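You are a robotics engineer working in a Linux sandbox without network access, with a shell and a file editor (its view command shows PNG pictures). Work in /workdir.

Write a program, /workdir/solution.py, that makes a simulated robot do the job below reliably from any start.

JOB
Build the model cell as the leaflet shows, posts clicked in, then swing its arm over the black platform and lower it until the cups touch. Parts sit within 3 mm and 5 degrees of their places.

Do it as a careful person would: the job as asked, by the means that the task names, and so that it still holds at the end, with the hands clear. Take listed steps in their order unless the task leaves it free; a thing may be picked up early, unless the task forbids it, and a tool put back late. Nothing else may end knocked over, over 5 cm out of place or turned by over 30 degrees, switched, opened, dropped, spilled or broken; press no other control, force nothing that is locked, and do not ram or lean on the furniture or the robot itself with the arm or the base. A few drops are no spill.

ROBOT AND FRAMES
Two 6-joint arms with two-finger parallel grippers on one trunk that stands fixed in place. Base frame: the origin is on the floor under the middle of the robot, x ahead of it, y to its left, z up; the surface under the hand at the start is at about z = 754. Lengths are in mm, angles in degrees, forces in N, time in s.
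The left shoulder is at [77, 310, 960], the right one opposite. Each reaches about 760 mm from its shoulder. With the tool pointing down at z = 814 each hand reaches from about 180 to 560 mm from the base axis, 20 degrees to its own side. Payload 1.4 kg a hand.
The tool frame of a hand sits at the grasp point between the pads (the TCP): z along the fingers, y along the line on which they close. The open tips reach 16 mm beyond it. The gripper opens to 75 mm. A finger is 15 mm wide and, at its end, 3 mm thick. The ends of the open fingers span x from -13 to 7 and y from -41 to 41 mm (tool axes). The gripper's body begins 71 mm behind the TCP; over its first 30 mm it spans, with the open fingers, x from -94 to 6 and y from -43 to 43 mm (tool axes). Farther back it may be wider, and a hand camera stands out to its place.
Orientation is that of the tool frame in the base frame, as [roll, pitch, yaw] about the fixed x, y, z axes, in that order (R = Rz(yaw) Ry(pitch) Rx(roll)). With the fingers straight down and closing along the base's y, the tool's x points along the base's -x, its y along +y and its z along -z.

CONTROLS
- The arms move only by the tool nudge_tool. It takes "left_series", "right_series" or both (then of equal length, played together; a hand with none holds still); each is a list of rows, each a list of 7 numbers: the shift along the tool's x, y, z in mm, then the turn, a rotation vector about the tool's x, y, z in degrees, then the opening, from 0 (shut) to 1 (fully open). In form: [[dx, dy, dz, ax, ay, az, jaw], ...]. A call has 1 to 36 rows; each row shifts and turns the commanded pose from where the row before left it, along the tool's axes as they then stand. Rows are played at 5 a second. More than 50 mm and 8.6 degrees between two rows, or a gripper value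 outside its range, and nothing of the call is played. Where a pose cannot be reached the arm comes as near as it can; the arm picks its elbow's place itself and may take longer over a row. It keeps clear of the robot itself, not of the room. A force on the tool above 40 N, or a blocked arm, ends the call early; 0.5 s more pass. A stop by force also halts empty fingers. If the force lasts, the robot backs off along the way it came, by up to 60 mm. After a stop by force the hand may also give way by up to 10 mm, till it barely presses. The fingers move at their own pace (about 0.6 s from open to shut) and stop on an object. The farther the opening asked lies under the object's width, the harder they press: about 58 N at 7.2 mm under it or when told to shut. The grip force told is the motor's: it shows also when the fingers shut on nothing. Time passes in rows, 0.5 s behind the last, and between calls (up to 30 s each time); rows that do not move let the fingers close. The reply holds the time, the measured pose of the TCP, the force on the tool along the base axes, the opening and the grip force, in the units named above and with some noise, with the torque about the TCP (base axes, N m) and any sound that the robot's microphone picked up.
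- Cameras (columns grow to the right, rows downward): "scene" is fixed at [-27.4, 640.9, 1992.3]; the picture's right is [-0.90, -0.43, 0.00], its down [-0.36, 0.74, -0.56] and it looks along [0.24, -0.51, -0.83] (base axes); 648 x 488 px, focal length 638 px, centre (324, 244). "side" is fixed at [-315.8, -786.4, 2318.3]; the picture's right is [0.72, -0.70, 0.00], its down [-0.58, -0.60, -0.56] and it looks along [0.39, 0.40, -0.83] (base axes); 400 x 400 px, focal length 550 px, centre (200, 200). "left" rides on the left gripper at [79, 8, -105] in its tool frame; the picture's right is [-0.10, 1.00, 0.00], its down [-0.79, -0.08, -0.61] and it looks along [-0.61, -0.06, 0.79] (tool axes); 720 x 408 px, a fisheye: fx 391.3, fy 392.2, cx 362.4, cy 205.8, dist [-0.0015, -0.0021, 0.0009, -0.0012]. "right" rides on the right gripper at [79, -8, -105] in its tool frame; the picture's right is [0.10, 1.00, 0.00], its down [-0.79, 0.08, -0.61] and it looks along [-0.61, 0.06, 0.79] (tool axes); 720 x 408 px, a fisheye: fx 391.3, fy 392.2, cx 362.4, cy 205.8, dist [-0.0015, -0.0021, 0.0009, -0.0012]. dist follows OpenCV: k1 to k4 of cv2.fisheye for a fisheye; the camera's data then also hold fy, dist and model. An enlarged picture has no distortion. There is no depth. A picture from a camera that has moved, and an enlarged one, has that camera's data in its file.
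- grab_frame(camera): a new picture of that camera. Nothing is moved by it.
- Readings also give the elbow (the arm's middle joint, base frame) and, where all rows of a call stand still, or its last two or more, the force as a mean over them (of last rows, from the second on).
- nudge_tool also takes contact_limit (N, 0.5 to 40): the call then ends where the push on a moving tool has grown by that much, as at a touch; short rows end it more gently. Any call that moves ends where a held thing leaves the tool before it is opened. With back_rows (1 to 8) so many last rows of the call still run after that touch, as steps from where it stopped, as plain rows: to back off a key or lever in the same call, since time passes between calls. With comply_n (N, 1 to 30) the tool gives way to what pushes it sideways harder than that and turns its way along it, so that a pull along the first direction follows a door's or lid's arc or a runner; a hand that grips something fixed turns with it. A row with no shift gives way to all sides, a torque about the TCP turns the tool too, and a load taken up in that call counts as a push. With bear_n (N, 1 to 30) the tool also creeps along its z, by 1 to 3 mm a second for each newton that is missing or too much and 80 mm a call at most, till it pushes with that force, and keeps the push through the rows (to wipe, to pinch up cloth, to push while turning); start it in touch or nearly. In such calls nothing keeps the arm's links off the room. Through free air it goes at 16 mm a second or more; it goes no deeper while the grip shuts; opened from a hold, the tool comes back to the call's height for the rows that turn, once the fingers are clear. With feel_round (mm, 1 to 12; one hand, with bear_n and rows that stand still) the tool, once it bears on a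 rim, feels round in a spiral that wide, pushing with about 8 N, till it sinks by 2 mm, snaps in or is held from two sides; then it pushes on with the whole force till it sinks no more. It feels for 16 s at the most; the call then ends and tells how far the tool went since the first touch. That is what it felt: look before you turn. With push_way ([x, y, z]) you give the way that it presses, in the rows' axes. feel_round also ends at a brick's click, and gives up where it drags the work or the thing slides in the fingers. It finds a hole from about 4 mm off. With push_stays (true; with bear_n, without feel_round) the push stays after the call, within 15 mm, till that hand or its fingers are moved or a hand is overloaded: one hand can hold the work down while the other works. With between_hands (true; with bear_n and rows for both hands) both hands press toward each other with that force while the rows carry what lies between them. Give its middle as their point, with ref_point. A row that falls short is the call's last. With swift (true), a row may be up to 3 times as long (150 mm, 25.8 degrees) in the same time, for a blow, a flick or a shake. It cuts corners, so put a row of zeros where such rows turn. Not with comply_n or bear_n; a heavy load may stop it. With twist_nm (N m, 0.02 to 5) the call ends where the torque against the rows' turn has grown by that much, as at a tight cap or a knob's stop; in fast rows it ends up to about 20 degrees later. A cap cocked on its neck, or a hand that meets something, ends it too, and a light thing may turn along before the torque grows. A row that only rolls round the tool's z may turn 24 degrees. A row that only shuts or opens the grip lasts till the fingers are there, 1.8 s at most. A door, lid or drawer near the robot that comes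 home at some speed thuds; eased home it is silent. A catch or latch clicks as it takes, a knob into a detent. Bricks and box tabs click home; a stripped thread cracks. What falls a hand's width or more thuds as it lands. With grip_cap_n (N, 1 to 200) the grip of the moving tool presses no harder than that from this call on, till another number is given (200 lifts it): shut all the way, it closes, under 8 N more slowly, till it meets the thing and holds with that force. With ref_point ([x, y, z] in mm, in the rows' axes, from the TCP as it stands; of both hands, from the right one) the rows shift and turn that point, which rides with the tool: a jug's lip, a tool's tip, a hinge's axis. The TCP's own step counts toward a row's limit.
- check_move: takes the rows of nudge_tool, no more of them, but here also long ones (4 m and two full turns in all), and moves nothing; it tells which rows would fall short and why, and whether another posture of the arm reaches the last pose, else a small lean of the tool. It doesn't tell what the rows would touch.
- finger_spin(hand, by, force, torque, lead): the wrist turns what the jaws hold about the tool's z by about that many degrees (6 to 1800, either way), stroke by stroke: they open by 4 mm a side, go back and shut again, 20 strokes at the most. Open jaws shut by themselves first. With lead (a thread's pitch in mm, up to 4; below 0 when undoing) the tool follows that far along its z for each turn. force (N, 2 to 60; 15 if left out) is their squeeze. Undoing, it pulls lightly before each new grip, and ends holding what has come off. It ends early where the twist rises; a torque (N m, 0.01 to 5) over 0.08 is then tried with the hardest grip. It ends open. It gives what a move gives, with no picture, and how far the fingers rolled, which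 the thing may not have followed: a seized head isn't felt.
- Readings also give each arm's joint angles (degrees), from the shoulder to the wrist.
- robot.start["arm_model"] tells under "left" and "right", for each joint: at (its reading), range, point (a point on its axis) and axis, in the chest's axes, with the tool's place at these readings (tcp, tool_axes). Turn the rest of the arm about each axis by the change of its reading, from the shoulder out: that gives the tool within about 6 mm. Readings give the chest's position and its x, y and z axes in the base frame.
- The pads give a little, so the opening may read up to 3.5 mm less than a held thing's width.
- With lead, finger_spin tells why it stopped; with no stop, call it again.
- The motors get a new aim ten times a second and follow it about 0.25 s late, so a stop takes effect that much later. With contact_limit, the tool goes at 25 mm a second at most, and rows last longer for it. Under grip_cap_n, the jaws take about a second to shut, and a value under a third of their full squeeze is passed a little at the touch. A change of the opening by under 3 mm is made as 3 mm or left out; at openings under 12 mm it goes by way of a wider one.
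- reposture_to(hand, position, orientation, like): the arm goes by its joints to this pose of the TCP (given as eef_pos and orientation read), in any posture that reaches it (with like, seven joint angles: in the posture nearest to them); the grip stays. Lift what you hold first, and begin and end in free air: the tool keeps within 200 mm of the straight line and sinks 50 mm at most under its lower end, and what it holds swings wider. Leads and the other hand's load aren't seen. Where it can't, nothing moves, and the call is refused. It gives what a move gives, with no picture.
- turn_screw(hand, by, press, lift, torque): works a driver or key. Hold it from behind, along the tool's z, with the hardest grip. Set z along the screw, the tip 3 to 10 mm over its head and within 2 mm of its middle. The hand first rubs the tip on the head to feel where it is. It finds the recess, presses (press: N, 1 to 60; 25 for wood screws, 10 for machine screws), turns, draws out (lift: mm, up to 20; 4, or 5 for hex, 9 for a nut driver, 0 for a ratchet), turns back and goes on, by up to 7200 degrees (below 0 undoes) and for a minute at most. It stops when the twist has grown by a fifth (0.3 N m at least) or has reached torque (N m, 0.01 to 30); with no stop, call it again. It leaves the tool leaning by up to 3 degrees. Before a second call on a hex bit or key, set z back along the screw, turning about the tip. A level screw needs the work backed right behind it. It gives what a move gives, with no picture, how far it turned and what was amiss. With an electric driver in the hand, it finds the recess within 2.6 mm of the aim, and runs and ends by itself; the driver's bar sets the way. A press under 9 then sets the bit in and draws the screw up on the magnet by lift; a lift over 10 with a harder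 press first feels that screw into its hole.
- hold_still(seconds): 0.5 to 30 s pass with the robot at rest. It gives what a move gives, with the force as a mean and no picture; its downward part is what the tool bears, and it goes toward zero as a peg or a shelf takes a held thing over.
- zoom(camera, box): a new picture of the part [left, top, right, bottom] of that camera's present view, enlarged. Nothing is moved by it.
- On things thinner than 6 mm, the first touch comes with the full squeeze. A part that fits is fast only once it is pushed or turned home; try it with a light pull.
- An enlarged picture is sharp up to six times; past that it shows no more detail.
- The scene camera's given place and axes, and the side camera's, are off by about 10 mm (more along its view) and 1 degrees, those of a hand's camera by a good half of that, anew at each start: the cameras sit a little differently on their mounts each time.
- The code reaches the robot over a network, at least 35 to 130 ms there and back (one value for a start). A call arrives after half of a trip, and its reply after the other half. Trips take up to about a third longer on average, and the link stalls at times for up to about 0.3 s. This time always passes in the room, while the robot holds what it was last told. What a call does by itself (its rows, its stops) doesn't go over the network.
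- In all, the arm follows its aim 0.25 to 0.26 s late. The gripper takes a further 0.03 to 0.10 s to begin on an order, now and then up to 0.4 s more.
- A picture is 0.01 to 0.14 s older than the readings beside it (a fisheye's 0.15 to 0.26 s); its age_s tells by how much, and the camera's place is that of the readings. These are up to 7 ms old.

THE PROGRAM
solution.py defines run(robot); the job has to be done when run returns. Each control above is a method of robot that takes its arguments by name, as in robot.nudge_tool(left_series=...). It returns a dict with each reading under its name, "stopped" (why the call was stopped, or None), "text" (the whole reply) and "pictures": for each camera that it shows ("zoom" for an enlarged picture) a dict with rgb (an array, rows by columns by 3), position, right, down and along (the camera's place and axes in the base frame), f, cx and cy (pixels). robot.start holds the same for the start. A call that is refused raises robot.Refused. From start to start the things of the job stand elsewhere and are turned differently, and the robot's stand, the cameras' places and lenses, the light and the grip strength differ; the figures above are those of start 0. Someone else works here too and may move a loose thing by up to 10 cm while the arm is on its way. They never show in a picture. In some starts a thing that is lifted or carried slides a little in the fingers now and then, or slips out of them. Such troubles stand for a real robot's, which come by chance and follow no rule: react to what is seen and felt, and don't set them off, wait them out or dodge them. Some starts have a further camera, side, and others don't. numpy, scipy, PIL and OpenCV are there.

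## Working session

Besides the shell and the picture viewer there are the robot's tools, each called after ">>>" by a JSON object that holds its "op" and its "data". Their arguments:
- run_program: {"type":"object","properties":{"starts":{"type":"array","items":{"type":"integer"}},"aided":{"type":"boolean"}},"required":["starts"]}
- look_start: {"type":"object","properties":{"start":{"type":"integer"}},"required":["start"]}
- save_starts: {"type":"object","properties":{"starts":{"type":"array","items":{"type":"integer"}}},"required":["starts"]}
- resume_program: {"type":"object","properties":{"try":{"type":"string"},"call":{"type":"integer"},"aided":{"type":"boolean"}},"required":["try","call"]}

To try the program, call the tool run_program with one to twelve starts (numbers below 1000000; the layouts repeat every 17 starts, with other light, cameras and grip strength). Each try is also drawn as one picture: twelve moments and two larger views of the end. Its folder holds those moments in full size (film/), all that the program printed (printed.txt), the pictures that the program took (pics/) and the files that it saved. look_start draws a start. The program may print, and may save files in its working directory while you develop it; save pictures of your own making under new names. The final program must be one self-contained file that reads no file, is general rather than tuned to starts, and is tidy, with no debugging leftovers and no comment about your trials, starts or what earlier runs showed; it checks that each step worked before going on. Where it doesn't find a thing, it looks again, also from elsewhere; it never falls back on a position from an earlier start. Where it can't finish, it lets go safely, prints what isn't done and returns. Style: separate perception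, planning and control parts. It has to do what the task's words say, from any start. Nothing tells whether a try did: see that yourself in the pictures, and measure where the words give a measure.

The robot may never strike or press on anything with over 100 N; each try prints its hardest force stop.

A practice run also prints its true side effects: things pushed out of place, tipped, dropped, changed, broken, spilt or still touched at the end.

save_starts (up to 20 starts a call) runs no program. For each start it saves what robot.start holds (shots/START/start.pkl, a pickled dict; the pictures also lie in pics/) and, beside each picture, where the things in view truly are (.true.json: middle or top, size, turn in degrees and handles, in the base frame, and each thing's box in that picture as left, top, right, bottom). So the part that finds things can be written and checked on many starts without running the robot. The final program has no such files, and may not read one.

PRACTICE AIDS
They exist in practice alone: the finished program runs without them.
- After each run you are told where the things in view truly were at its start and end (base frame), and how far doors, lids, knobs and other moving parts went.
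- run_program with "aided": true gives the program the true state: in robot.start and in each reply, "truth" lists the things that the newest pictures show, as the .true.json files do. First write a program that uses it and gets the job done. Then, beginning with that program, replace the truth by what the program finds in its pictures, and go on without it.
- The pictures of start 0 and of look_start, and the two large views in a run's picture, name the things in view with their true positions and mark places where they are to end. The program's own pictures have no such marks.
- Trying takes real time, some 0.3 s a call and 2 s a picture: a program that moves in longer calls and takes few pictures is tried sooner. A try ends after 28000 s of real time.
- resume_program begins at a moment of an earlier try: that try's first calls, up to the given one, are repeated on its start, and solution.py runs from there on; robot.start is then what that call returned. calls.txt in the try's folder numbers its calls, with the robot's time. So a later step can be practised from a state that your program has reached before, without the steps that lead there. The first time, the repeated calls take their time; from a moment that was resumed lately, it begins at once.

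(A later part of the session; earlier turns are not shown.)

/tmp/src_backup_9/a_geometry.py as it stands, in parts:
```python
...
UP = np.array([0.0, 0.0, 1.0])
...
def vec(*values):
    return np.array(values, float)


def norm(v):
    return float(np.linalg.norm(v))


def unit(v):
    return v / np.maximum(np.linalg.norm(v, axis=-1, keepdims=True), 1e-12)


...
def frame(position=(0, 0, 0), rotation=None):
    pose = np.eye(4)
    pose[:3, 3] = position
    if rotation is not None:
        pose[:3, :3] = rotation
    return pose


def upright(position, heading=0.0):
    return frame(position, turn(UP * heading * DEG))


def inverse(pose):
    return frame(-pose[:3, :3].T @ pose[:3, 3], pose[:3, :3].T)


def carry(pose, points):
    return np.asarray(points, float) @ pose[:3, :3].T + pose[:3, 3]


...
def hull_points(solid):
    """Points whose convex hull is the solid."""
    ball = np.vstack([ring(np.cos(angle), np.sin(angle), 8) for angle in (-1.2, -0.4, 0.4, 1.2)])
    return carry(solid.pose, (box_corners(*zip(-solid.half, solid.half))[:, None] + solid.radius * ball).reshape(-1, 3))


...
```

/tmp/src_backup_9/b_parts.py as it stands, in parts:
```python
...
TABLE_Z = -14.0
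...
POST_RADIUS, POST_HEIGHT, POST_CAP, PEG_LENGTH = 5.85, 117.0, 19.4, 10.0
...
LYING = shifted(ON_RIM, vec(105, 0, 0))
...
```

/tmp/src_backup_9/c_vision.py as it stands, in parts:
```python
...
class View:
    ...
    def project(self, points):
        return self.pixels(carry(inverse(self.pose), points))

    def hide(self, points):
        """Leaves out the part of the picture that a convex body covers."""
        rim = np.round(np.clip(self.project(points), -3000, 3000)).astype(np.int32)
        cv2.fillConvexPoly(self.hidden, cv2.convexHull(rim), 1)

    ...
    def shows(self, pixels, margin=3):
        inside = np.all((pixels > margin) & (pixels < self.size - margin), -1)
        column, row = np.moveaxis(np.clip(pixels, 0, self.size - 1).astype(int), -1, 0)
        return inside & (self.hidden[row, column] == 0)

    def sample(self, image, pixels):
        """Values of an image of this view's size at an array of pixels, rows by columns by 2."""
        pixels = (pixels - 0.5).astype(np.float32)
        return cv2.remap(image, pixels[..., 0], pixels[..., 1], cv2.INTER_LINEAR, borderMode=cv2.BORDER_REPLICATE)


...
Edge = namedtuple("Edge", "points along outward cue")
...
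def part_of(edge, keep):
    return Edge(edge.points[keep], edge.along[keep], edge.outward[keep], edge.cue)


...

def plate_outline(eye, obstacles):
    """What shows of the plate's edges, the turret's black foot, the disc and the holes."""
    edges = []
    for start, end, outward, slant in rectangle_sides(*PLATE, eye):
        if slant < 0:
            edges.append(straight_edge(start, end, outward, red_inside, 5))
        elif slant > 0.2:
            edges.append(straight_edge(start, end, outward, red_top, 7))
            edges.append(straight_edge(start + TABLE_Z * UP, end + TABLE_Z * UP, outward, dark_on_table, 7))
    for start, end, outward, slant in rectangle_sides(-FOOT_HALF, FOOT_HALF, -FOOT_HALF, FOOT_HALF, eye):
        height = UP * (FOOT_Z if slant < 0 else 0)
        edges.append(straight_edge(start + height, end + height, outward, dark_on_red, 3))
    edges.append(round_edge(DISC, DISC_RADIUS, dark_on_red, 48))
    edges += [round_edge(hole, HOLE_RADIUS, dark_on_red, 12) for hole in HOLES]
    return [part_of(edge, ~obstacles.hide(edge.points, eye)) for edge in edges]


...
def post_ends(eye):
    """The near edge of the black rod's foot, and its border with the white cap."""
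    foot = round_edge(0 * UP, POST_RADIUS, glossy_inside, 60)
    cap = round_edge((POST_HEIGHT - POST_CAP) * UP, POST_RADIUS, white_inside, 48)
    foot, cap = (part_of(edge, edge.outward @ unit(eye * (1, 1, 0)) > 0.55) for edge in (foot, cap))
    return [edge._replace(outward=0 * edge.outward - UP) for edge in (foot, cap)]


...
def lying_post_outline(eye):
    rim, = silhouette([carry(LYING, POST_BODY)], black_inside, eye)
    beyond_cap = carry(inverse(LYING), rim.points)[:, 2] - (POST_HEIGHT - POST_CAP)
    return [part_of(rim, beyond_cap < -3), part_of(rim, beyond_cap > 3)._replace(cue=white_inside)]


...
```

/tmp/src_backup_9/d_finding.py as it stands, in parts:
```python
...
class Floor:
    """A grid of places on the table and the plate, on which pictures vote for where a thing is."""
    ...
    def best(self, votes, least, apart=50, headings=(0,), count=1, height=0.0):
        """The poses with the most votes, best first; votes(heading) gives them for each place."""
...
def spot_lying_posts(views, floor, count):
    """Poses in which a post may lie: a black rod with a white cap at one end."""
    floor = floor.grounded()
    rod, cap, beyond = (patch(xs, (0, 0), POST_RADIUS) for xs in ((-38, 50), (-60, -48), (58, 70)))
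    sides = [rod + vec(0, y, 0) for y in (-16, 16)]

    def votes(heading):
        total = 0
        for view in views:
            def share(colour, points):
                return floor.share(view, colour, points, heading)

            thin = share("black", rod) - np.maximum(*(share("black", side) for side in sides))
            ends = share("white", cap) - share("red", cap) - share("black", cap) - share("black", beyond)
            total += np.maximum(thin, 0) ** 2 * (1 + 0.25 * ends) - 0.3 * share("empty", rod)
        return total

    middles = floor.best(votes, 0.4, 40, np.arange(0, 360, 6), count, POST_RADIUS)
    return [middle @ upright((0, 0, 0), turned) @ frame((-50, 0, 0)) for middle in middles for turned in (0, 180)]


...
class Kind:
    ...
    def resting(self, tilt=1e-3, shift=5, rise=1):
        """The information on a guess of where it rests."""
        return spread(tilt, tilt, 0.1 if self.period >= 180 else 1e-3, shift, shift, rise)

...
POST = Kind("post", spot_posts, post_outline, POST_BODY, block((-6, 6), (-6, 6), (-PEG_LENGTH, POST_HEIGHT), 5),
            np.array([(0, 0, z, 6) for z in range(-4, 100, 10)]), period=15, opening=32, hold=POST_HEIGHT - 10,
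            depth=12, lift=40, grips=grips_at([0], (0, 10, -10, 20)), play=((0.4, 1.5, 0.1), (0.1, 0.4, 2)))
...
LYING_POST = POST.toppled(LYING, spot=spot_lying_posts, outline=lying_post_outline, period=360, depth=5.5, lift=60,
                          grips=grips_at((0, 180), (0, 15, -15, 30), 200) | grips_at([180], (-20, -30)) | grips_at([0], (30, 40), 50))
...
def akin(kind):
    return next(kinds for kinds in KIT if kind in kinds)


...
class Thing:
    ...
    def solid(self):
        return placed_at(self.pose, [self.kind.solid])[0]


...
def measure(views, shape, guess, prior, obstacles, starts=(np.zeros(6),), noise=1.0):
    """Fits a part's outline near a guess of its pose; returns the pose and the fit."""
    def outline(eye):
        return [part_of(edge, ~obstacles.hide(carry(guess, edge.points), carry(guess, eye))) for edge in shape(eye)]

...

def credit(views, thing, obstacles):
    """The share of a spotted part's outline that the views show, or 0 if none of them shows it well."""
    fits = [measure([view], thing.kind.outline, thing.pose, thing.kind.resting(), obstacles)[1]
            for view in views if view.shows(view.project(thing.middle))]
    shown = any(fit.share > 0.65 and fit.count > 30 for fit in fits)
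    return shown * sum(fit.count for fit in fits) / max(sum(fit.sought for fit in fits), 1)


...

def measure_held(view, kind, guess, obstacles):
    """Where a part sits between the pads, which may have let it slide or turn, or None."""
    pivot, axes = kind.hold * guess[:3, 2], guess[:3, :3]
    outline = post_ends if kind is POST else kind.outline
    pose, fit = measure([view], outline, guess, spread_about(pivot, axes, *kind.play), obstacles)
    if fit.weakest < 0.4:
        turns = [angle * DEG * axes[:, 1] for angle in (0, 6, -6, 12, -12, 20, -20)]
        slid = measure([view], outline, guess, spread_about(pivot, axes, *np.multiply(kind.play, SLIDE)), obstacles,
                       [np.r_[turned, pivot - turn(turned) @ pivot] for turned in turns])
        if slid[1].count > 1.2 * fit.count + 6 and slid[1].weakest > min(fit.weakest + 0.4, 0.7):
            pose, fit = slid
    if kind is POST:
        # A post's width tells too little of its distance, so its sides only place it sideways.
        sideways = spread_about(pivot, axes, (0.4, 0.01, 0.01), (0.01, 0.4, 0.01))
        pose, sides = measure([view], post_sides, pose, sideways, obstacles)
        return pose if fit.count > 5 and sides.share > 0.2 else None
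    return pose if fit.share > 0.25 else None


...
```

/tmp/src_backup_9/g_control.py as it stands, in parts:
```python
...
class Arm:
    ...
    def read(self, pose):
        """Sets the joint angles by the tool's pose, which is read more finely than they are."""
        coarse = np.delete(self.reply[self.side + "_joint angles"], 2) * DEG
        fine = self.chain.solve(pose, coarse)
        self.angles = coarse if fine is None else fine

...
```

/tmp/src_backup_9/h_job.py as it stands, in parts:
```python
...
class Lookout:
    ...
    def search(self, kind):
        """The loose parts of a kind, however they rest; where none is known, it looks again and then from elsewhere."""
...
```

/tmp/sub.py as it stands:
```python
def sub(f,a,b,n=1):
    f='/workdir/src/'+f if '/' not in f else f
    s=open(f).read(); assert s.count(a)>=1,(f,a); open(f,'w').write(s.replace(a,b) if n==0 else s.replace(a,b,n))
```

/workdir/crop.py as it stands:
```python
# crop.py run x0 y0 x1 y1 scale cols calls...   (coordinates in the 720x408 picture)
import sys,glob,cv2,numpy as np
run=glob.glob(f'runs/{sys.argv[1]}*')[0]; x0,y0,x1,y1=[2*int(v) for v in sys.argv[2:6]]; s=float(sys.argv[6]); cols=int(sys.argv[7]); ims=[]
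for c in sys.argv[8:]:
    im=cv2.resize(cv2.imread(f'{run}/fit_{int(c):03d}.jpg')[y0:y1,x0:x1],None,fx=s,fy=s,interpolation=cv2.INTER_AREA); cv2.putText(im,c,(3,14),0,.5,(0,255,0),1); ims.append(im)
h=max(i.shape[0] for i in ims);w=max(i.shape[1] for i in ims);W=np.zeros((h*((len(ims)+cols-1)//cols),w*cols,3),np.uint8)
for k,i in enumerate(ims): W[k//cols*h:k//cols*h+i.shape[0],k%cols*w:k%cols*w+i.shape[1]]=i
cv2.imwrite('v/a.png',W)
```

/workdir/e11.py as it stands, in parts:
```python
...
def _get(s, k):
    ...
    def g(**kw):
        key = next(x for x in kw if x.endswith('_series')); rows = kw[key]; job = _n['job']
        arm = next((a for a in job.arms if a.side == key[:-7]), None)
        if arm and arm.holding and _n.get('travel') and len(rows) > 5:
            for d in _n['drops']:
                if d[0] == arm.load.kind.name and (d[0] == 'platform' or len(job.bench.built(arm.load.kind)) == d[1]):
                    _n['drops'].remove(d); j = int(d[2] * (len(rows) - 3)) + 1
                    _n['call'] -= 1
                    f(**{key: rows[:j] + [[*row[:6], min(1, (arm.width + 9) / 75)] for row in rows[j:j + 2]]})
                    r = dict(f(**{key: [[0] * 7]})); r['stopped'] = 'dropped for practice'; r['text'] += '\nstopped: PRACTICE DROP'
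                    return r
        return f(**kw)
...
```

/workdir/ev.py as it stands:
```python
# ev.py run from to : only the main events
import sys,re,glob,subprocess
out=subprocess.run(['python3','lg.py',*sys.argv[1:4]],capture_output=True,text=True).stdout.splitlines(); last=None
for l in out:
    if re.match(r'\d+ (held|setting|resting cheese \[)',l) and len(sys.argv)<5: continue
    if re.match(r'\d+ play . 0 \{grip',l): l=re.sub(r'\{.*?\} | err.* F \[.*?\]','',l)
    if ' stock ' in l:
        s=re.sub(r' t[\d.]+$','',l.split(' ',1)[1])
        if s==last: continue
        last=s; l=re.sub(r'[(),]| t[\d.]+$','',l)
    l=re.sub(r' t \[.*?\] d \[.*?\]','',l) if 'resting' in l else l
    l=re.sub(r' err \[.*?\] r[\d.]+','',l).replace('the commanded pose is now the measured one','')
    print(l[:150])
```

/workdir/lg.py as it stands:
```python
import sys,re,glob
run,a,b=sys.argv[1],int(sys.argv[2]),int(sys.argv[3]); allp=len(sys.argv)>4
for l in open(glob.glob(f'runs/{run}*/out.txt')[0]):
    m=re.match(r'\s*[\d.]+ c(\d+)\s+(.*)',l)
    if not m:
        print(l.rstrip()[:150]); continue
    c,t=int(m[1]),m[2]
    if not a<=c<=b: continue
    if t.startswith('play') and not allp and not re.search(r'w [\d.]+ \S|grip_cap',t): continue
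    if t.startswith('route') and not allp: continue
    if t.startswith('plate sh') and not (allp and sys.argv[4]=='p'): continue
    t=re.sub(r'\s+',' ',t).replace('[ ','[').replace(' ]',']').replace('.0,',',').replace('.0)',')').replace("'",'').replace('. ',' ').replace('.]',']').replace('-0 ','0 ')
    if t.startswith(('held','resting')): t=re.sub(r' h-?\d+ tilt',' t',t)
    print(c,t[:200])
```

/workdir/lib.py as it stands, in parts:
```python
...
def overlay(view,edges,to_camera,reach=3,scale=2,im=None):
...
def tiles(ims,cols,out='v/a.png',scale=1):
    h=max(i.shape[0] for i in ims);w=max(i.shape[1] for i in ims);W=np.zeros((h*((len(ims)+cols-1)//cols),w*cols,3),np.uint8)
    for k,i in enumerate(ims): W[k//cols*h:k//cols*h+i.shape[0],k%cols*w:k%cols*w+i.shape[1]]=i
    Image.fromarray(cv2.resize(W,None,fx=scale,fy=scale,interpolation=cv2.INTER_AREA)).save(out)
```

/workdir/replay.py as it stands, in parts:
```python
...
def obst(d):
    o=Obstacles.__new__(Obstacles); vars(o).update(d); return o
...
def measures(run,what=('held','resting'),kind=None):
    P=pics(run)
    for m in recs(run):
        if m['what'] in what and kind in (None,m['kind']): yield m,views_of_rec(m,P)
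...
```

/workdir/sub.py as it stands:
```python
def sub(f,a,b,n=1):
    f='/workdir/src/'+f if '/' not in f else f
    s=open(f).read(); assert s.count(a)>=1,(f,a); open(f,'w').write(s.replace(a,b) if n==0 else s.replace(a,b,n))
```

View /workdir/v/a.png

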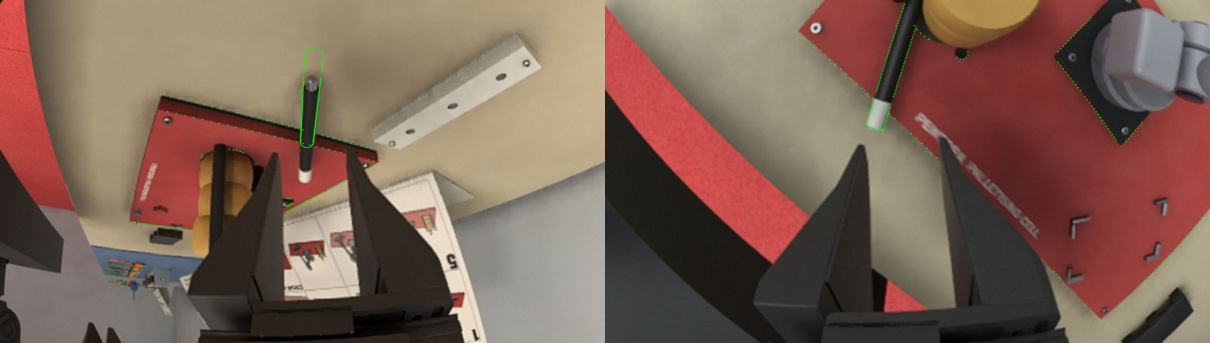

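```bash
cd /workdir && python3 ev.py 039_start62 28 236 | grep -v "plate None" | head -40; echo; python3 ev.py 039_start64 225 350 | grep -v "plate None" | head -40
```

```text
29 play l 0 p[-208.9 62.6 3.9] h-45 l0 w 49.4
32 play l 28 p[-159.8 75.9 128.4] h13 l0 F [0 0 1] w 0.0 heard: thud, thud stopped in row 14 (left hand): the held thing left the tool; 
32 TROUBLE Halted the left arm did not get through its move
36 stock [ch -97 380 ch 151 304 po 43 248 po 47 300 po 43 348 pl -113 -288]
40 resting cheese False 0.04/5 0.03/4 TRUE [-96 384 1] 103.0
40 resting cheese False 0.05/10 0.03/4 TRUE [-96 384 1] 103.0
40 resting cheese False 0.03/7 0.00/0 TRUE [-96 384 1] 103.0
43 plan cheese [-97 380 1] (350, left, 0, 15, 75) t5.7
45 stock [ch -97 384 ch 151 304 po 43 248 po 47 300 po 43 348 pl -113 -288]
50 play l 0 p[-102.4 382.7 3.8] h15 l0 w 49.9
62 plan cheese [151 304 1] (305, left, 30, -45, 75) t5.4
64 stock [ch 150 305 po 43 248 po 47 300 po 43 348 pl -113 -288]
69 play l 0 p[146 308 3.4] h-45 l30 w 50.2
84 stock [po 43 248 po 47 300 po 43 348 pl -113 -288]
100 play r 12 p[-344 -306.3 214.6] h21 l6 F [1 0 -1] w 74.9 right hand out of reach, approached as far as the arm can: row 10 (row 10: the arm would m
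100 TROUBLE Halted the right arm did not get through its move
102 play l 9 p[-339.2 329.7 210.2] h46 l5 F [0 1 1] w 74.9 left hand out of reach, approached as far as the arm can: row 8 (row 8: the arm would meet 
102 TROUBLE Halted the left arm did not get through its move
150 play r 15 p[-336.3 -329.7 209.2] h45 l5 F [1 -1 -0] w 74.9 right hand out of reach, approached as far as the arm can: row 14 (row 14: the arm woul
150 TROUBLE Halted the right arm did not get through its move
201 play r 11 p[-351.3 -196.8 210.9] h-30 l5 F [0 0 1] w 74.9 right hand out of reach, approached as far as the arm can: row 10 (row 10: the arm would
201 TROUBLE Halted the right arm did not get through its move
235 TROUBLE Trouble no cheese is to be seen

241 play l 2 p[-94 155.1 111.4] h-60 l10 F [-2 2 22] w 10.6 heard: snap
245 plan lying_post [31 225 -8] None t0.4
248 stock [pl 1 -339 po 13 213]
248 plan post [13 213 0] (335, right, 10, 45, 32) t2.3
250 resting lying_post [-0.8 192.3 -8] *0.86/44 0.85/45 0.56/52 TRUE [-6 188 -48] -39.0
250 stock [pl 1 -339 ly -1 192]
250 plan lying_post [-1 192 -8] (-123, left, 30, 51, 32) t0.3
253 resting lying_post [-2.3 192.7 4.2] *0.75/41 0.48/27 TRUE [-6 188 -48] -39.0
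253 stock [pl 1 -339 ly -2 193]
255 resting lying_post [-2.6 192.8 4.4] 0.60/55 *0.57/52 TRUE [-6 188 -48] -39.0
259 play l 0 p[3 197.3 15.1] h-130 l29 w 10.6
266 plan lying_post [-55 289 -7] (108, right, 30, 120, 32) t0.4
269 resting lying_post [-88.1 345.4 -6.9] *0.78/126 0.74/127 0.66/104 TRUE [-54 285 -62] 30.0
269 stock [pl 1 -339 ly -88 345]
269 plan lying_post [-88 345 -7] (106, left, 30, -60, 32) t0.2
272 resting lying_post [-28.5 241.1 -8.2] 0.87/149 *0.85/146 0.78/134 TRUE [-54 285 -62] 30.0
272 stock [pl 1 -339 ly -29 241]
272 plan lying_post [-29 241 -8] (104, right, 30, 120, 32) t0.4
275 resting lying_post [-31.8 247.9 -7.1] 0.88/151 *0.81/140 0.81/139 TRUE [-54 285 -62] 30.0
275 stock [pl 1 -339 ly -32 248]
277 resting lying_post [-33 248.2 -6.3] 0.87/149 *0.77/132 TRUE [-54 285 -62] 30.0
280 play r 0 p[-28.2 241.3 3.3] h120 l30 w 10.6
284 play r 0 p[-93.4 336.7 109.8] h-55 l-62 w 11.4
286 play r 0 p[-40.1 262.9 98.1] h-55 l-35 w 10.6
294 TROUBLE Trouble the post is not in the hand
295 TROUBLE Trouble the post cannot be put down as it is held
295 TROUBLE Trouble the post cannot be put down as it is held
295 TROUBLE Trouble the post cannot be put down as it is held
296 play r 40 {contact_limit: 6} p[-89.5 82.2 120.7] h30 l-14 F [1 1 1] w 10.6 stopped in row 9 (right hand): the force on the tool changed by as much
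303 stock [pl 1 -339]
306 stock [pl 1 -339 ly 70 183]
306 plan lying_post [70 183 -8] (96, left, 30, -90, 32) t0.1
308 resting lying_post [65 183.5 -8.2] 0.66/67 *0.64/67 TRUE [-42 120 1] -151.0
308 stock [pl 1 -339 ly 65 184]
310 resting lying_post [65 182.5 -8.1] 0.66/67 *0.62/63 TRUE [-42 120 1] -151.0
316 play l 0 p[62.3 188.3 14.8] h-89 l31 w 0.0
319 plan lying_post [65 182 -8] (97, left, 30, -89, 32) t0.1
321 resting lying_post [65.8 182.6 -8.1] 0.67/66 *0.66/66 TRUE [-42 120 1] -151.0
321 stock [pl 1 -339 ly 66 183]
323 resting lying_post False 0.60/60 0.52/52 TRUE [-42 120 1] -151.0
```

```bash
cd /workdir && python3 lg.py 039_start62 29 32 a | cut -c1-150; python3 - <<'P'
import re,glob,numpy as np
# how long are the carrying moves?
for kind in ('cheese','post','platform'):
    R=[]
    for f in glob.glob('runs/03[58]_*/out.txt'):
        L=open(f).read().splitlines()
        for i,l in enumerate(L):
            if re.search(r'route (\d+)',l) and i>0 and f'held {kind}' in L[i-1] and 'play' in L[i+1]:
                R.append((int(re.search(r'route (\d+)',l)[1]),int(re.search(r'play \w (\d+)',L[i+1])[1])))
    R=np.array([r for r in R if r[1]>6]); print(kind,len(R),'nodes',np.bincount(R[:,0]),'rows',np.percentile(R[:,1],(10,50,90,100)))
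P
cat replay.py; grep -n "^def black_inside\|^def white_inside\|^def glossy_inside\|^class Colours" -A3 src/c_vision.py | head -5; sed -n 1,83p src/c_vision.py
```

```text
29 play l 0 {grip_cap_n: 200} p[-208.9 62.6 3.9] h-45 l0 err [0.1 -1.4 2.7] r0.3 F [0 0 0] w 49.4
30 play l 6 p[-210 63.3 51.3] h-45 l0 err [-1.2 0.6 -2.7] r0.6 F [0 -1 -1] w 49.4
31 held cheese [-205.2 58.3 47.7] t [0.3 -0.1] d [0 0 0 0.6 -0.8 -0.1] *0.84/118 TRUE [-205 59 48] 10.0
31 route 4 clear 47..25 q [25 38 96 44 90 102] t0.2
32 play l 28 p[-159.8 75.9 128.4] h13 l0 err [0 0 0] r0.0 F [0 0 1] w 0.0 heard: thud, thud stopped in row 14 (left hand): the held thing left the too
32 TROUBLE Halted the left arm did not get through its move
32 route 2 clear 41..114 q [38 11 104 60 87 -33] t0.1
cheese 75 nodes [ 0  0  0 50 19  5  1] rows [12. 17. 24. 28.]
post 73 nodes [ 0  0  8 41 19  5] rows [ 8. 14. 26. 34.]
platform 23 nodes [ 0  0 16  5  2] rows [ 8.2 12.  21.6 29. ]
from lib import *
import os,re
def recs(run): return pickle.load(open(f'runs/{run}/rec.pkl','rb'))
def pics(run):
    calls=[int(l.split()[0]) for l in open(f'runs/{run}/calls.txt') if 'grab_frame' in l]
    fs=[f for f in sorted(glob.glob(f'runs/{run}/pics/*.png'),key=lambda f:int(os.path.basename(f).split('_')[0])) if not os.path.basename(f).startswith('000')]
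    calls=calls[len(calls)-len(fs):]
    return dict(zip(calls,fs))
def obst(d):
    o=Obstacles.__new__(Obstacles); vars(o).update(d); return o
def views_of_rec(m,P):
    vs=[]
    for c,pose,h in zip(m['calls'],m['poses'],m['hidden']):
        v=View(load(P[c])); v.pose=pose; v.hidden=np.unpackbits(h)[:v.hidden.size].reshape(v.hidden.shape); vs.append(v)
    return vs
def measures(run,what=('held','resting'),kind=None):
    P=pics(run)
    for m in recs(run):
        if m['what'] in what and kind in (None,m['kind']): yield m,views_of_rec(m,P)
src=open('/workdir/src/z_dev.py').read(); exec(src[src.index('def _alive'):src.index("_wrap(Job, '__init__'")])
class FakeRobot:
    def __init__(s,run): s.P=pics(run); s.queue=[]
    def grab_frame(s,camera): return {'pictures':{camera:load(s.P[s.queue.pop(0)])}}
def job_at(run,call): return _alive(pickle.loads(pickle.load(open(f'runs/{run}/states.pkl','rb'))[call]),FakeRobot(run))
def show(bench): return [(x.kind.name, *x.place.round().tolist(), round(heading_of(x.pose[:,0]))) for x in bench.things]
8:class Colours:
9-    """Soft colour classes of an array of RGB values, judged against the table's colour in the same picture."""
10-
11-    def __init__(self, rgb, table):
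--
# ---------------------------------------------------------------------------------------------
# Perception: pictures, colours and the fitting of outlines
# ---------------------------------------------------------------------------------------------

GAMMA = 2.0


class Colours:
    """Soft colour classes of an array of RGB values, judged against the table's colour in the same picture."""

    def __init__(self, rgb, table):
        self.rgb = rgb
        logs = np.log((rgb + 4) / (table + 4))
        self.warm = logs[..., 0] - logs[..., 1]
        self.golden = logs[..., 1] - logs[..., 2]
        self.light = rgb.max(-1) / table.max()

    @cached_property
    def red(self):
        return ramp(self.warm - 0.5 * np.maximum(self.golden + 0.14, 0), 0.37, 0.57) * ramp(self.light, 0.15, 0.25)

    @cached_property
    def yellow(self):
        return ramp(self.golden, 0.15, 0.25) * ramp(self.warm, 0.7, 0.55) * ramp(self.light, 0.2, 0.3)

    @cached_property
    def black(self):
        tint = 0.2 * ramp(self.light, 0.45, 0.3)
        return ramp(self.light, 0.75, 0.55) * ramp(self.warm - tint, 0.5, 0.35) * ramp(self.golden - tint, 0.25, 0.15)

    @cached_property
    def white(self):
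        return ramp(self.light, 0.6, 0.8) * ramp(abs(self.warm), 0.25, 0.15) * ramp(self.golden, -0.035, -0.065)

    @cached_property
    def bare(self):
        return ramp(self.light, 0.45, 0.6) * ramp(abs(self.warm), 0.25, 0.15) * ramp(abs(self.golden - 0.05), 0.115, 0.085)

    @cached_property
    def empty(self):
        return np.maximum(self.bare, self.red)


def red_inside(inner, outer):
    return inner.red * (1 - outer.red) * (1 - outer.yellow)


def red_top(inner, outer):
    return inner.red * ramp(outer.warm, 0.25, 0.45) * ramp(outer.rgb[..., 0] / (inner.rgb[..., 0] + 1), 0.9, 0.8)


def dark_on_table(inner, outer):
    return (1 - outer.red) * (1 - outer.yellow) * ramp(inner.rgb[..., 1] / (outer.rgb[..., 1] + 1), 0.8, 0.6)


def dark_on_red(inner, outer):
    return outer.red * ramp(inner.rgb[..., 0] / (outer.rgb[..., 0] + 1), 0.75, 0.6) * (1 - inner.yellow)


def yellow_inside(inner, outer):
    return inner.yellow * (1 - outer.yellow)


def sheen_inside(inner, outer):
    return (1 - outer.yellow) * (1 - inner.red) * (1 - inner.white) * ramp(inner.golden - outer.golden, -0.02, 0.05)


def white_inside(inner, outer):
    return (1 - inner.red) * (1 - inner.yellow) * (1 - outer.white) * ramp(inner.rgb[..., 2] / (outer.rgb[..., 2] + 1), 1.1, 1.3)


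def black_inside(inner, outer):
    return inner.black * ramp(inner.light / (outer.light + 0.01), 0.85, 0.65)


def glossy_inside(inner, outer):
    """Black that may mirror the red plate; not next to a cheese, whose mirror image blurs the edge."""
    return np.maximum(black_inside(inner, outer), dark_on_red(inner, outer)) * (1 - outer.yellow)


def grey_inside(inner, outer):
    return ramp(inner.golden, -0.08, -0.14) * (1 - inner.red) * ramp(inner.light, 0.2, 0.3) * ramp(inner.light, 1.5, 1.2)
```

```bash
cd /workdir && sed -n 147,272p src/c_vision.py
```

```text
# Points on an outline, the outline's direction there, a direction out of the body, and the colours expected.
Edge = namedtuple("Edge", "points along outward cue")


class Fit(namedtuple("Fit", "x information count sought weakest")):
    """Fitted values, with how many of the outline's points were found in place, and how well its worst edge shows."""

    @property
    def share(self):
        return self.count / max(self.sought, 1)


def straight_edge(start, end, outward, cue, spacing):
    count = max(int(norm(end - start) / spacing), 1)
    points = start + (np.arange(count)[:, None] + 0.5) / count * (end - start)
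    return Edge(points, np.tile(unit(end - start), (count, 1)), np.tile(outward, (count, 1)), cue)


def round_edge(middle, radius, cue, count):
    outward = ring(1, 0, count)
    return Edge(middle + radius * outward, np.cross(UP, outward), outward, cue)


def part_of(edge, keep):
    return Edge(edge.points[keep], edge.along[keep], edge.outward[keep], edge.cue)


def silhouette(bodies, cue, eye, spacing=1.5):
    """The outline of some convex bodies (arrays of corners) as seen from the eye."""
    forward = unit(np.vstack(bodies).mean(0) - eye)
    across = np.linalg.svd(forward[None])[2][1:]

    def flat(points):
        return (1000 * ((points - eye) @ across.T) / ((points - eye) @ forward)[:, None]).astype(np.float32)

    hulls = [body[cv2.convexHull(flat(body), returnPoints=False)[:, 0]] for body in bodies]
    edges = []
    for hull in hulls:
        steps = np.roll(hull, -1, 0) - hull
        ends = np.cumsum(np.linalg.norm(steps, axis=1))
        marks = np.arange(spacing / 2, ends[-1], spacing)
        side = np.searchsorted(ends, marks)
        along = unit(steps[side])
        points = hull[side] + steps[side] - (ends[side] - marks)[:, None] * along
        outward = unit(np.cross(along, points - eye))
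        outward *= np.sign(np.sum(outward * (points - hull.mean(0)), 1))[:, None]
        free = np.ones(len(points), bool)
        for other in (flat(h) for h in hulls if h is not hull):
            free &= [cv2.pointPolygonTest(other, tuple(p), False) < 0 for p in flat(points + 0.5 * outward).tolist()]
        edges.append(part_of(Edge(points, along, outward, cue), free))
    return edges


def match_edge(view, edge, to_camera, reach):
    """Looks up to reach pixels to both sides of an edge's points for the step in colour that it should show.

    Returns the points that were found, their pixels and normals, and how many were looked for.
    """
    local = carry(to_camera, edge.points)
    pixels = view.pixels(local)
    seen = view.shows(pixels, 4) & (local[:, 2] > 20)
    edge, pixels = part_of(edge, seen), pixels[seen]
    if not len(pixels):
        return edge.points, pixels, pixels, 0
    along = unit(view.pixels(carry(to_camera, edge.points + 0.1 * edge.along)) - pixels)
    normal = along[:, ::-1] * (1, -1)
    normal *= np.sign(np.sum(normal * (view.pixels(carry(to_camera, edge.points + 0.1 * edge.outward)) - pixels), 1))[:, None]
    offsets = np.arange(-reach - 3, reach + 3.01, 0.5)
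    line = pixels[:, None] + offsets[:, None] * normal[:, None]
    linear = sum(view.sample(view.linear, line + k * along[:, None]) for k in (-1, 0, 1)) / 3
    profile = 255 * linear ** (1 / GAMMA)
    inner, outer = (Colours(part, view.table) for part in (profile[:, 2:-10], profile[:, 10:-2]))
    jump = np.linalg.norm(linear[:, 8:-4] - linear[:, 4:-8], axis=-1) / (view.table.max() / 255) ** GAMMA
    score = edge.cue(inner, outer) * np.sqrt(jump) * view.shows(line[:, 6:-6], 2)
    best = np.argmax(score * (1 - 0.6 * (offsets[6:-6] / reach) ** 2), 1)
    rows = np.arange(len(best))
    window = linear[rows[:, None], best[:, None] + np.arange(1, 12)]
    change = unit(window[:, 7] - window[:, 3])
    slope = np.sum(np.diff(window, axis=1) * change[:, None], -1)
    weight = np.maximum(slope - 0.35 * slope[:, 3:7].max(1, keepdims=True), 1e-9)
    offset = offsets[best + 6] + weight @ (np.arange(-4.5, 5) * 0.5) / weight.sum(1)
    found = score[rows, best] > 0.13
    return edge.points[found], (pixels + offset[:, None] * normal)[found], normal[found], len(pixels)


def fit_outline(views, outline, placed, prior, reaches, start=None, noise=1.0):
    """Finds the values x for which a body's outline lies best on the views' edges.

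    placed(x, view) is the body's pose in the camera's axes, outline(eye) its edges as seen from
    a point in its own axes, and prior the information with which x is held to zero.
    """
    x = np.zeros(len(prior)) if start is None else np.array(start, float)
    deltas = np.minimum(1e-3 / np.sqrt(np.diag(prior)), 1e-2)
    for reach in reaches:
        matches, tally = [], []
        for view in views:
            to_camera = placed(x, view)
            found = [match_edge(view, edge, to_camera, reach) for edge in outline(inverse(to_camera)[:3, 3])]
            matches.append((view, *(np.concatenate([f[k] for f in found]) for k in range(3))))
            tally += [(len(f[0]), f[3]) for f in found]

        def misses(values):
            return np.concatenate([np.sum((view.pixels(carry(placed(values, view), points)) - pixels) * normals, 1)
                                   for view, points, pixels, normals in matches])

        miss = misses(x)
        slopes = np.stack([(misses(x + step) - miss) / delta for step, delta in zip(np.diag(deltas), deltas)], 1)
        step = np.zeros_like(x)
        for scale in np.geomspace(reach / 2, max(reach / 8, 0.5), 8):
            weights = 1 / (1 + ((miss + slopes @ step) / scale) ** 2) ** 1.5 / max(noise, scale) ** 2
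            information = slopes.T @ (slopes * weights[:, None])
            step = -np.linalg.solve(information + prior, slopes.T @ (weights * miss) + prior @ x)
        x = x + step
    shown, sought = np.array(tally).T
    return Fit(x, information, int(np.sum(abs(misses(x)) < 1.2)), sought.sum(), np.min((shown + 2) / (sought + 2)))


def rectangle_sides(x0, x1, y0, y1, eye):
    """Each side as start, end, outward direction, and how far outside it the eye is for its height."""
    corners = [vec(x0, y0, 0), vec(x1, y0, 0), vec(x1, y1, 0), vec(x0, y1, 0)]
    for start, end in zip(corners, corners[1:] + corners[:1]):
        along = unit(end - start)
        outward = np.cross(along, UP)
        yield start + 4 * along, end - 4 * along, outward, (eye - start) @ outward / eye[2]
```

```bash
cd /workdir && python3 lg.py 039_start63 252 290 a | grep -v route | sed -E 's/ err \[[^]]*\] r[0-9.]+//' | cut -c1-140 | awk 'NR<26 || /held/'; python3 - <<'P'
import cv2,numpy as np
ims=[cv2.resize(cv2.imread(f'runs/039_start63/fit_{c}.jpg'),None,fx=.28,fy=.28,interpolation=cv2.INTER_AREA) for c in (141,177,341)]
cv2.imwrite('v/a.png',np.hstack(ims))
P
```

```text
252 play l 0 {grip_cap_n: 200} p[-90.3 37.2 17.8] h-128 l-20 F [-1 1 0] w 10.8
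253 play l 7 p[-90.6 38.1 73] h-129 l-20 F [1 0 -1] w 10.8
255 play l 42 p[121.4 254.7 124.3] h-15 l72 F [0 0 0] w 10.8
256 play l 6 p[122.4 254.3 102.1] h-15 l73 F [0 0 0] w 10.8
257 play l 0 {grip_cap_n: 10} p[121.4 255.2 100.2] h-15 l72 F [0 0 -1] w 11.4
258 play l 25 p[44 276 97.2] h-15 l47 F [-1 0 3] w 11.2
259 play l 0 {grip_cap_n: 200} p[43.8 275.5 97.4] h-15 l47 F [0 1 1] w 10.8
260 play l 6 p[41.1 277.3 132.3] h-15 l46 F [0 0 -1] w 10.8
261 held post [117.9 259.5 45.8] t [-35.5 8.2] d [0.9 1.7 0.4 -2.1 1.7 -2.6] 0.65/22 0.50/17 *0.49/37 TRUE [71 270 26] -72.0
262 play l 15 p[-101.6 168.7 146.6] h-60 l7 F [-1 2 -1] w 10.8
263 held post [-103.4 170.6 30.5] t [1.9 -3.4] d [3.1 1.6 0 -3.5 5.4 0.6] 0.62/21 *0.52/39 0.50/17 TRUE [-108 179 33] -117.0
264 play l 3 p[-101.8 166.4 134.2] h-60 l10 F [1 -1 -0] w 10.8
265 play l 3 p[-107.1 171.9 118] h-60 l8 F [0 0 0] w 10.8
266 held post [-111.5 172.8 2.3] t [2.8 -3.6] d [1.7 0.9 0 -1.8 3.2 0.4] 0.59/20 0.53/18 *0.48/33 TRUE [-114 179 4] -117.0
267 play l 4 p[-109 173.6 127.4] h-60 l7 F [-1 1 -1] w 10.8
268 play l 2 p[-100.2 164.2 135.5] h-60 l10 F [0 0 -1] w 10.8
269 held post [-105.4 169.1 27.9] t [1.8 -2.3] d [1.5 1.1 0 -2.2 2.7 0.8] 0.56/19 *0.56/39 0.53/18 TRUE [-106 171 21] -117.0
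270 play l 4 p[-91.4 152.5 125.3] h-60 l12 F [1 0 0] w 10.8
271 held post [-94.1 155.9 17.9] t [0.8 -1.1] d [0.9 0.8 0 -1.3 1.8 0.2] 0.67/18 *0.62/46 TRUE [-94 158 11] -117.0
272 play l 12 p[-90.1 147.9 121.8] h-60 l14 F [0 0 6] w 10.8
273 held post [-91.6 149.7 14.8] t [0.2 -0.5] d [0.7 0.6 0 -1 1.4 -0] 1.00/17 *0.71/53 TRUE [-93 153 8] -117.0
274 play l 12 p[-91.5 148.5 121.6] h-60 l14 F [-2 0 6] w 10.8
275 held post [-92.5 150 14.5] t [0 -0.3] d [0 0 0 0 0.1 0.1] 0.94/15 *0.67/50 TRUE [-95 155 8] -117.0
276 play l 12 p[-92.2 150.7 121.3] h-60 l14 F [-1 -1 7] w 10.8
277 held post [-96.2 154.4 14.4] t [1.2 -1.6] d [1.1 0.6 0 -1.2 2.1 0.1] 0.80/16 *0.62/45 TRUE [-97 157 8] -117.0
279 held post [-96.3 154.4 14.3] t [1.2 -2] d [1.3 0.8 0 -1.3 2.4 0.2] 0.89/17 *0.60/43 TRUE [-97 156 8] -117.0
282 held post [-104.7 166.9 28.5] t [1.8 -2.4] d [1.9 1.3 0 -2.5 3.5 0.2] *0.61/42 0.59/20 0.59/20 TRUE [-104 167 22] -117.0
284 held post [-93.7 154.5 17.1] t [0.1 -0.5] d [0.1 -0.2 0 0.3 0.2 -0] 1.00/15 *0.68/51 TRUE [-94 156 10] -116.0
286 held post [-92.6 151.7 15.3] t [-0.2 -0.4] d [0.8 0.4 0 -0.8 1.4 0.1] 1.00/17 *0.63/47 TRUE [-93 153 9] -116.0
288 held post [-92.5 150.9 15] t [0 -0.3] d [0 0 0 0.1 0 0] 1.00/15 *0.67/50 TRUE [-93 153 9] -117.0
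290 held post [-92.5 150.4 14.8] t [0 -0.4] d [0 0 0 -0.1 0 -0] 0.94/15 *0.65/49 TRUE [-94 153 8] -117.0
```

View /workdir/v/a.png

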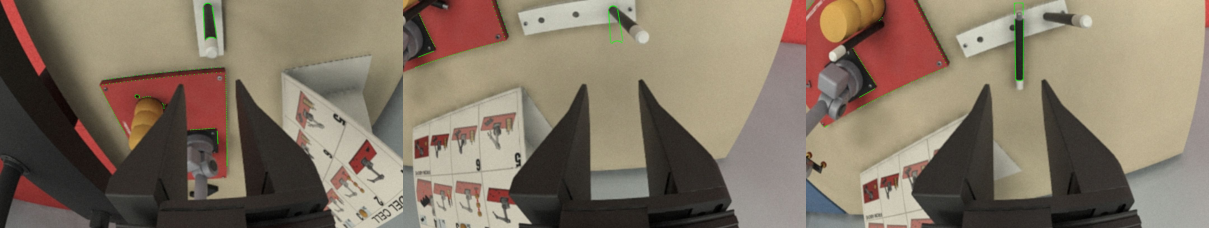

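```bash
cd /workdir && python3 crop.py 039_start63 260 0 480 300 0.5 5 261 263 266 271 273; python3 lg.py 039_start63 123 150 a | grep " play" | sed -E 's/ r[0-9.]+ F/ F/' | cut -c1-100 | sed -n '2,20p'
```

```text
124 play l 5 p[46.5 250.9 147.2] h-90 l10 err [0.3 -0.6 -4.8] F [1 -1 -0] w 11.0
125 play l 15 p[-19.7 121.5 140.2] h-150 l10 err [0 0 0] F [0 1 1] w 0.0 stopped: PRACTICE DROP
126 play l 14 p[-48.8 195 172.7] h-70 l5 err [-0.3 -1.6 -0.8] F [1 -1 1] w 0.0
128 play l 11 p[-100.1 135.2 173.2] h-9 l5 err [-1 1 -0.2] F [0 0 0] w 0.0
130 play l 13 p[-83.3 198.1 150.4] h-85 l20 err [-1.2 -0.6 -0.4] F [0 0 1] w 0.0
132 play l 14 p[-153.5 127.4 150.1] h-5 l20 err [0.1 0.8 -0.6] F [0 1 -0] w 0.0
134 play l 17 p[-138.3 563.8 206.1] h35 l11 err [1 0.2 -2.1] F [0 1 -1] w 0.0
137 play r 27 p[-45 75.7 193.6] h75 l0 err [0.8 -1.1 3.2] F [-1 0 1] w 31.7
139 play r 27 p[-137.7 -421.4 209.7] h-35 l11 err [1.3 -0.4 0.2] F [1 1 1] w 31.7
140 play l 21 p[42.3 306.1 190.7] h-90 l10 err [-1.3 -0.2 -0.1] F [0 1 1] w 31.9
142 play l 4 p[46.7 304.9 155.7] h-90 l10 err [1.3 1.3 2.5] F [0 1 1] w 31.9
144 play l 6 p[46.5 300.5 113.7] h-90 l10 err [0.9 0.2 2.1] F [0 0 0] w 31.9
145 play l 3 p[45.5 300.9 112] h-90 l10 err [0.7 0.9 2.5] F [0 1 -0] w 31.9
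146 play l 0 {grip_cap_n: 200} p[44.7 300.7 110.6] h-90 l10 err [-0.1 0.6 1.1] F [1 -1 1] w 10.8
147 play l 5 p[42 301.7 146.4] h-91 l10 err [-2.7 1.1 -4.3] F [0 0 -1] w 10.8
148 play l 15 p[-21.2 121.8 142.2] h-150 l10 err [-0.3 -1.1 2.1] F [2 1 1] w 10.8
150 play l 3 p[-24.4 122.2 130.8] h-150 l10 err [-0.8 -0.3 1.9] F [-1 0 0] w 10.8
```

View /workdir/v/a.png

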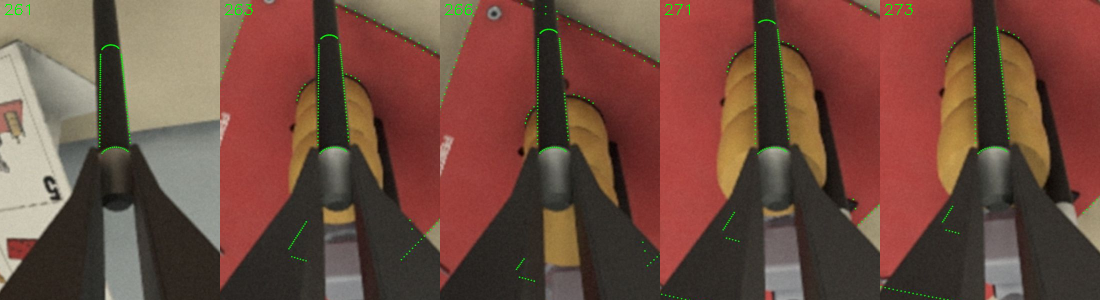

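```bash
cd /workdir
python3 - <<'P'
from sub import sub
sub('src/c_vision.py','''    return [part_of(rim, beyond_cap < -3), part_of(rim, beyond_cap > 3)._replace(cue=white_inside)]
''','''    border = post_ends(carry(inverse(LYING), eye))[1]
    border = Edge(carry(LYING, border.points), border.along @ LYING[:3, :3].T, border.outward @ LYING[:3, :3].T, border.cue)
    return [part_of(rim, beyond_cap < -3), part_of(rim, beyond_cap > 3)._replace(cue=white_inside), border]
''')
s=open('src/d_finding.py').read()
a=s.index('def credit('); b=s.index('def measure_held(')
s=s[:a]+'''def capped(views, post):
    """A lying post's pose, slid along its rod and turned end for end to where its cap shows white; None if it has no cap."""
    def mean(pose, colour, low, high):
        shares = []
        for view in views:
            pixels = view.project(carry(pose @ LYING, np.linspace(low, high, 12)[:, None] * UP))[None]
            shares += list(view.sample(getattr(view.colours, colour).astype(np.float32), pixels)[view.shows(pixels)])
        return np.sum(shares) / (len(shares) + 2)

    def score(pose):
        border = POST_HEIGHT - POST_CAP
        return (mean(pose, "white", border + 2, POST_HEIGHT) - mean(pose, "black", border + 2, POST_HEIGHT)
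                + mean(pose, "black", border - 20, border - 1) + mean(pose, "black", 0, border))

    middle = carry(LYING, POST_HEIGHT / 2 * UP)
    pose = max((post @ upright(middle + vec(shift, 0, 0), turned) @ frame(-middle)
                for shift, turned in product(range(-48, 49, 2), (0, 180))), key=score)
    return pose if score(pose) > 1.8 else None


def fit_resting(views, thing, obstacles):
    """Fits a part that rests near its pose; returns the pose and the fit."""
    kind = thing.kind
    pose, fit = measure(views, kind.outline, thing.pose, kind.resting(), obstacles)
    if kind is not LYING_POST:
        return pose, fit
    aligned = capped(views, pose)
    if aligned is None:
        return pose, fit._replace(count=0)
    # It may be propped up at either end, which only views from several sides can tell.
    return measure(views, kind.outline, aligned, kind.resting(*(0.1, 5, 8) * (len(views) > 1)), obstacles)


def credit(views, thing, obstacles):
    """The share of a spotted part's outline that the views show, or 0 if none of them shows it well."""
    fits = [fit_resting([view], thing, obstacles)[1] for view in views if view.shows(view.project(thing.middle))]
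    shown = any(fit.share > 0.65 and fit.count > 30 for fit in fits)
    return shown * sum(fit.count for fit in fits) / max(sum(fit.sought for fit in fits), 1)


def cover(views, thing):
    for view in views:
        view.hide(hull_points(thing.solid._replace(radius=thing.solid.radius + 2)))


def measure_resting(views, thing, obstacles, wide):
    """A part as it now rests, or None; a wide search also tries the likeliest spots around it."""
    guesses = [thing]
    for kind in akin(thing.kind) if wide else ():
        spotted = [Thing(kind, pose) for pose in kind.spot(views, Floor(thing.middle, 160, 160), 2)]
        guesses += [guess for guess in spotted if norm((guess.middle - thing.middle)[:2]) < (20 if kind is POST else 45)]
    fits = [(guess.kind, *fit_resting(views, guess, obstacles)) for guess in guesses]
    favour = [1.2] + [1.1 if guess.kind is thing.kind else 1 for guess in guesses[1:]]
    fits = [fits[k] for k in np.argsort([-fit.share * fit.count ** 0.25 * bonus for (_, _, fit), bonus in zip(fits, favour)])]
    found, fit = Thing(*fits[0][:2]), fits[0][2]
    for kind, guess, _ in [other for other in fits if not other[0].fallen and fit.share < 0.85][:1]:
        starts = [np.r_[0, 0, 0, share * unit(views[0].pose[:3, 3] - guess[:3, 3])] for share in (0, 15, 35, 70)]
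        pose, askew = measure(views, kind.outline, guess, kind.resting(0.12, 10, 15), obstacles, starts)
        if askew.share > max(fit.share + 0.15, 0.65) and carry(pose, kind.corners)[:, 2].min() > TABLE_Z - 8:
            found, fit = Thing(kind, pose), askew
    return found if fit.share > 0.55 and fit.count > 15 else None


'''+s[b:]
s=s.replace('''    middles = floor.best(votes, 0.4, 40, np.arange(0, 360, 6), count, POST_RADIUS)
    return [middle @ upright((0, 0, 0), turned) @ frame((-50, 0, 0)) for middle in middles for turned in (0, 180)]
''','''    return [middle @ frame((-50, 0, 0)) for middle in floor.best(votes, 0.4, 40, np.arange(0, 360, 6), count, POST_RADIUS)]
''')
open('src/d_finding.py','w').write(s)
P
cat > t59.py <<'P'
# lying posts: replay of measure_resting
from replay import *
import sys
ims=[];seen=set()
for run in sys.argv[1:]:
    last=None
    for m,V in measures(run,('resting',)):
        if m['kind'] not in ('lying_post',) and not (m['kind']=='post' and m['result'] is None): continue
        g=m['guess']
        if last is not None and norm(g[:3,3]-last)<12: continue
        last=g[:3,3]
        kind=LYING_POST if m['kind']=='lying_post' else POST
        th=Thing(kind,g); ob=obst(m['obstacles']); f=measure_resting(V,th,ob,True)
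        v=V[-1]; p=(f or th); fit=fit_resting(V,p,ob)[1]
        tc=inverse(v.pose)@p.pose
        im=overlay(v,p.kind.outline(inverse(tc)[:3,3]) if f else [],tc,scale=1); c=np.clip(v.project(p.middle),(110,110),(610,298)).astype(int)
        im=np.ascontiguousarray(im[c[1]-110:c[1]+110,c[0]-100:c[0]+100]); cv2.putText(im,'%s %d %s'%(run[-2:],m['call'],'%.2f'%fit.share if f else '-'),(2,12),0,.45,(0,0,255),1)
        ims.append(im)
tiles(ims[:28],7,scale=.9); print(len(ims))
P
python3 t59.py 039_start60 039_start63 039_start64 039_start65 039_start66 039_start67
```

```text
Traceback (most recent call last):
  File "/workdir/t59.py", line 7, in <module>
    for m,V in measures(run,('resting',)):
               ~~~~~~~~^^^^^^^^^^^^^^^^^^
  File "/workdir/replay.py", line 19, in measures
    if m['what'] in what and kind in (None,m['kind']): yield m,views_of_rec(m,P)
                                                               ~~~~~~~~~~~~^^^^^
  File "/workdir/replay.py", line 14, in views_of_rec
    v=View(load(P[c])); v.pose=pose; v.hidden=np.unpackbits(h)[:v.hidden.size].reshape(v.hidden.shape); vs.append(v)
                ~^^^
KeyError: 66
```

View /workdir/v/a.png

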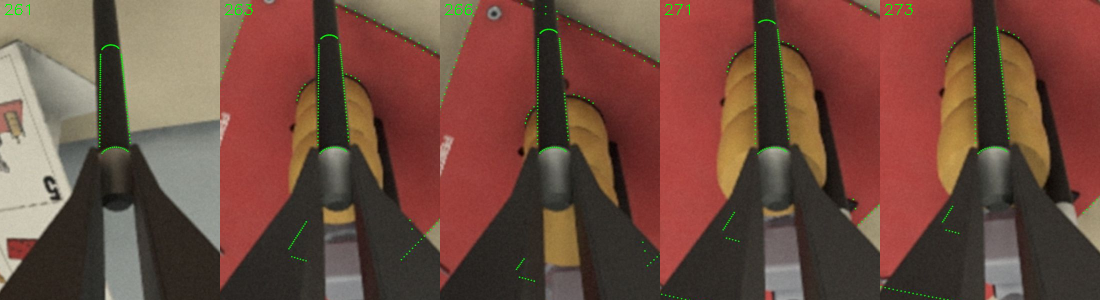

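```bash
cd /workdir && python3 - <<'P'
from sub import sub
sub('replay.py',"    return dict(zip(calls,fs))","""    if run.startswith('039'):
        for d in [int(m) for m in re.findall(r' c(\\d+) .*PRACTICE DROP',open(f'runs/{run}/out.txt').read())]: calls=[c-(c>d) for c in calls]
    return dict(zip(calls,fs))""")
sub('e11.py',"                    _n['call'] -= 1\n","")
P
python3 t59.py 039_start60 039_start63 039_start64 039_start65 039_start66 039_start67
```

```text
Traceback (most recent call last):
  File "<stdin>", line 2, in <module>
  File "/workdir/sub.py", line 3, in sub
    s=open(f).read(); assert s.count(a)>=1,(f,a); open(f,'w').write(s.replace(a,b) if n==0 else s.replace(a,b,n))
      ~~~~^^^
FileNotFoundError: [Errno 2] No such file or directory: '/workdir/src/replay.py'
Traceback (most recent call last):
  File "/workdir/t59.py", line 7, in <module>
    for m,V in measures(run,('resting',)):
               ~~~~~~~~^^^^^^^^^^^^^^^^^^
  File "/workdir/replay.py", line 19, in measures
    if m['what'] in what and kind in (None,m['kind']): yield m,views_of_rec(m,P)
                                                               ~~~~~~~~~~~~^^^^^
  File "/workdir/replay.py", line 14, in views_of_rec
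    v=View(load(P[c])); v.pose=pose; v.hidden=np.unpackbits(h)[:v.hidden.size].reshape(v.hidden.shape); vs.append(v)
                ~^^^
KeyError: 66
```

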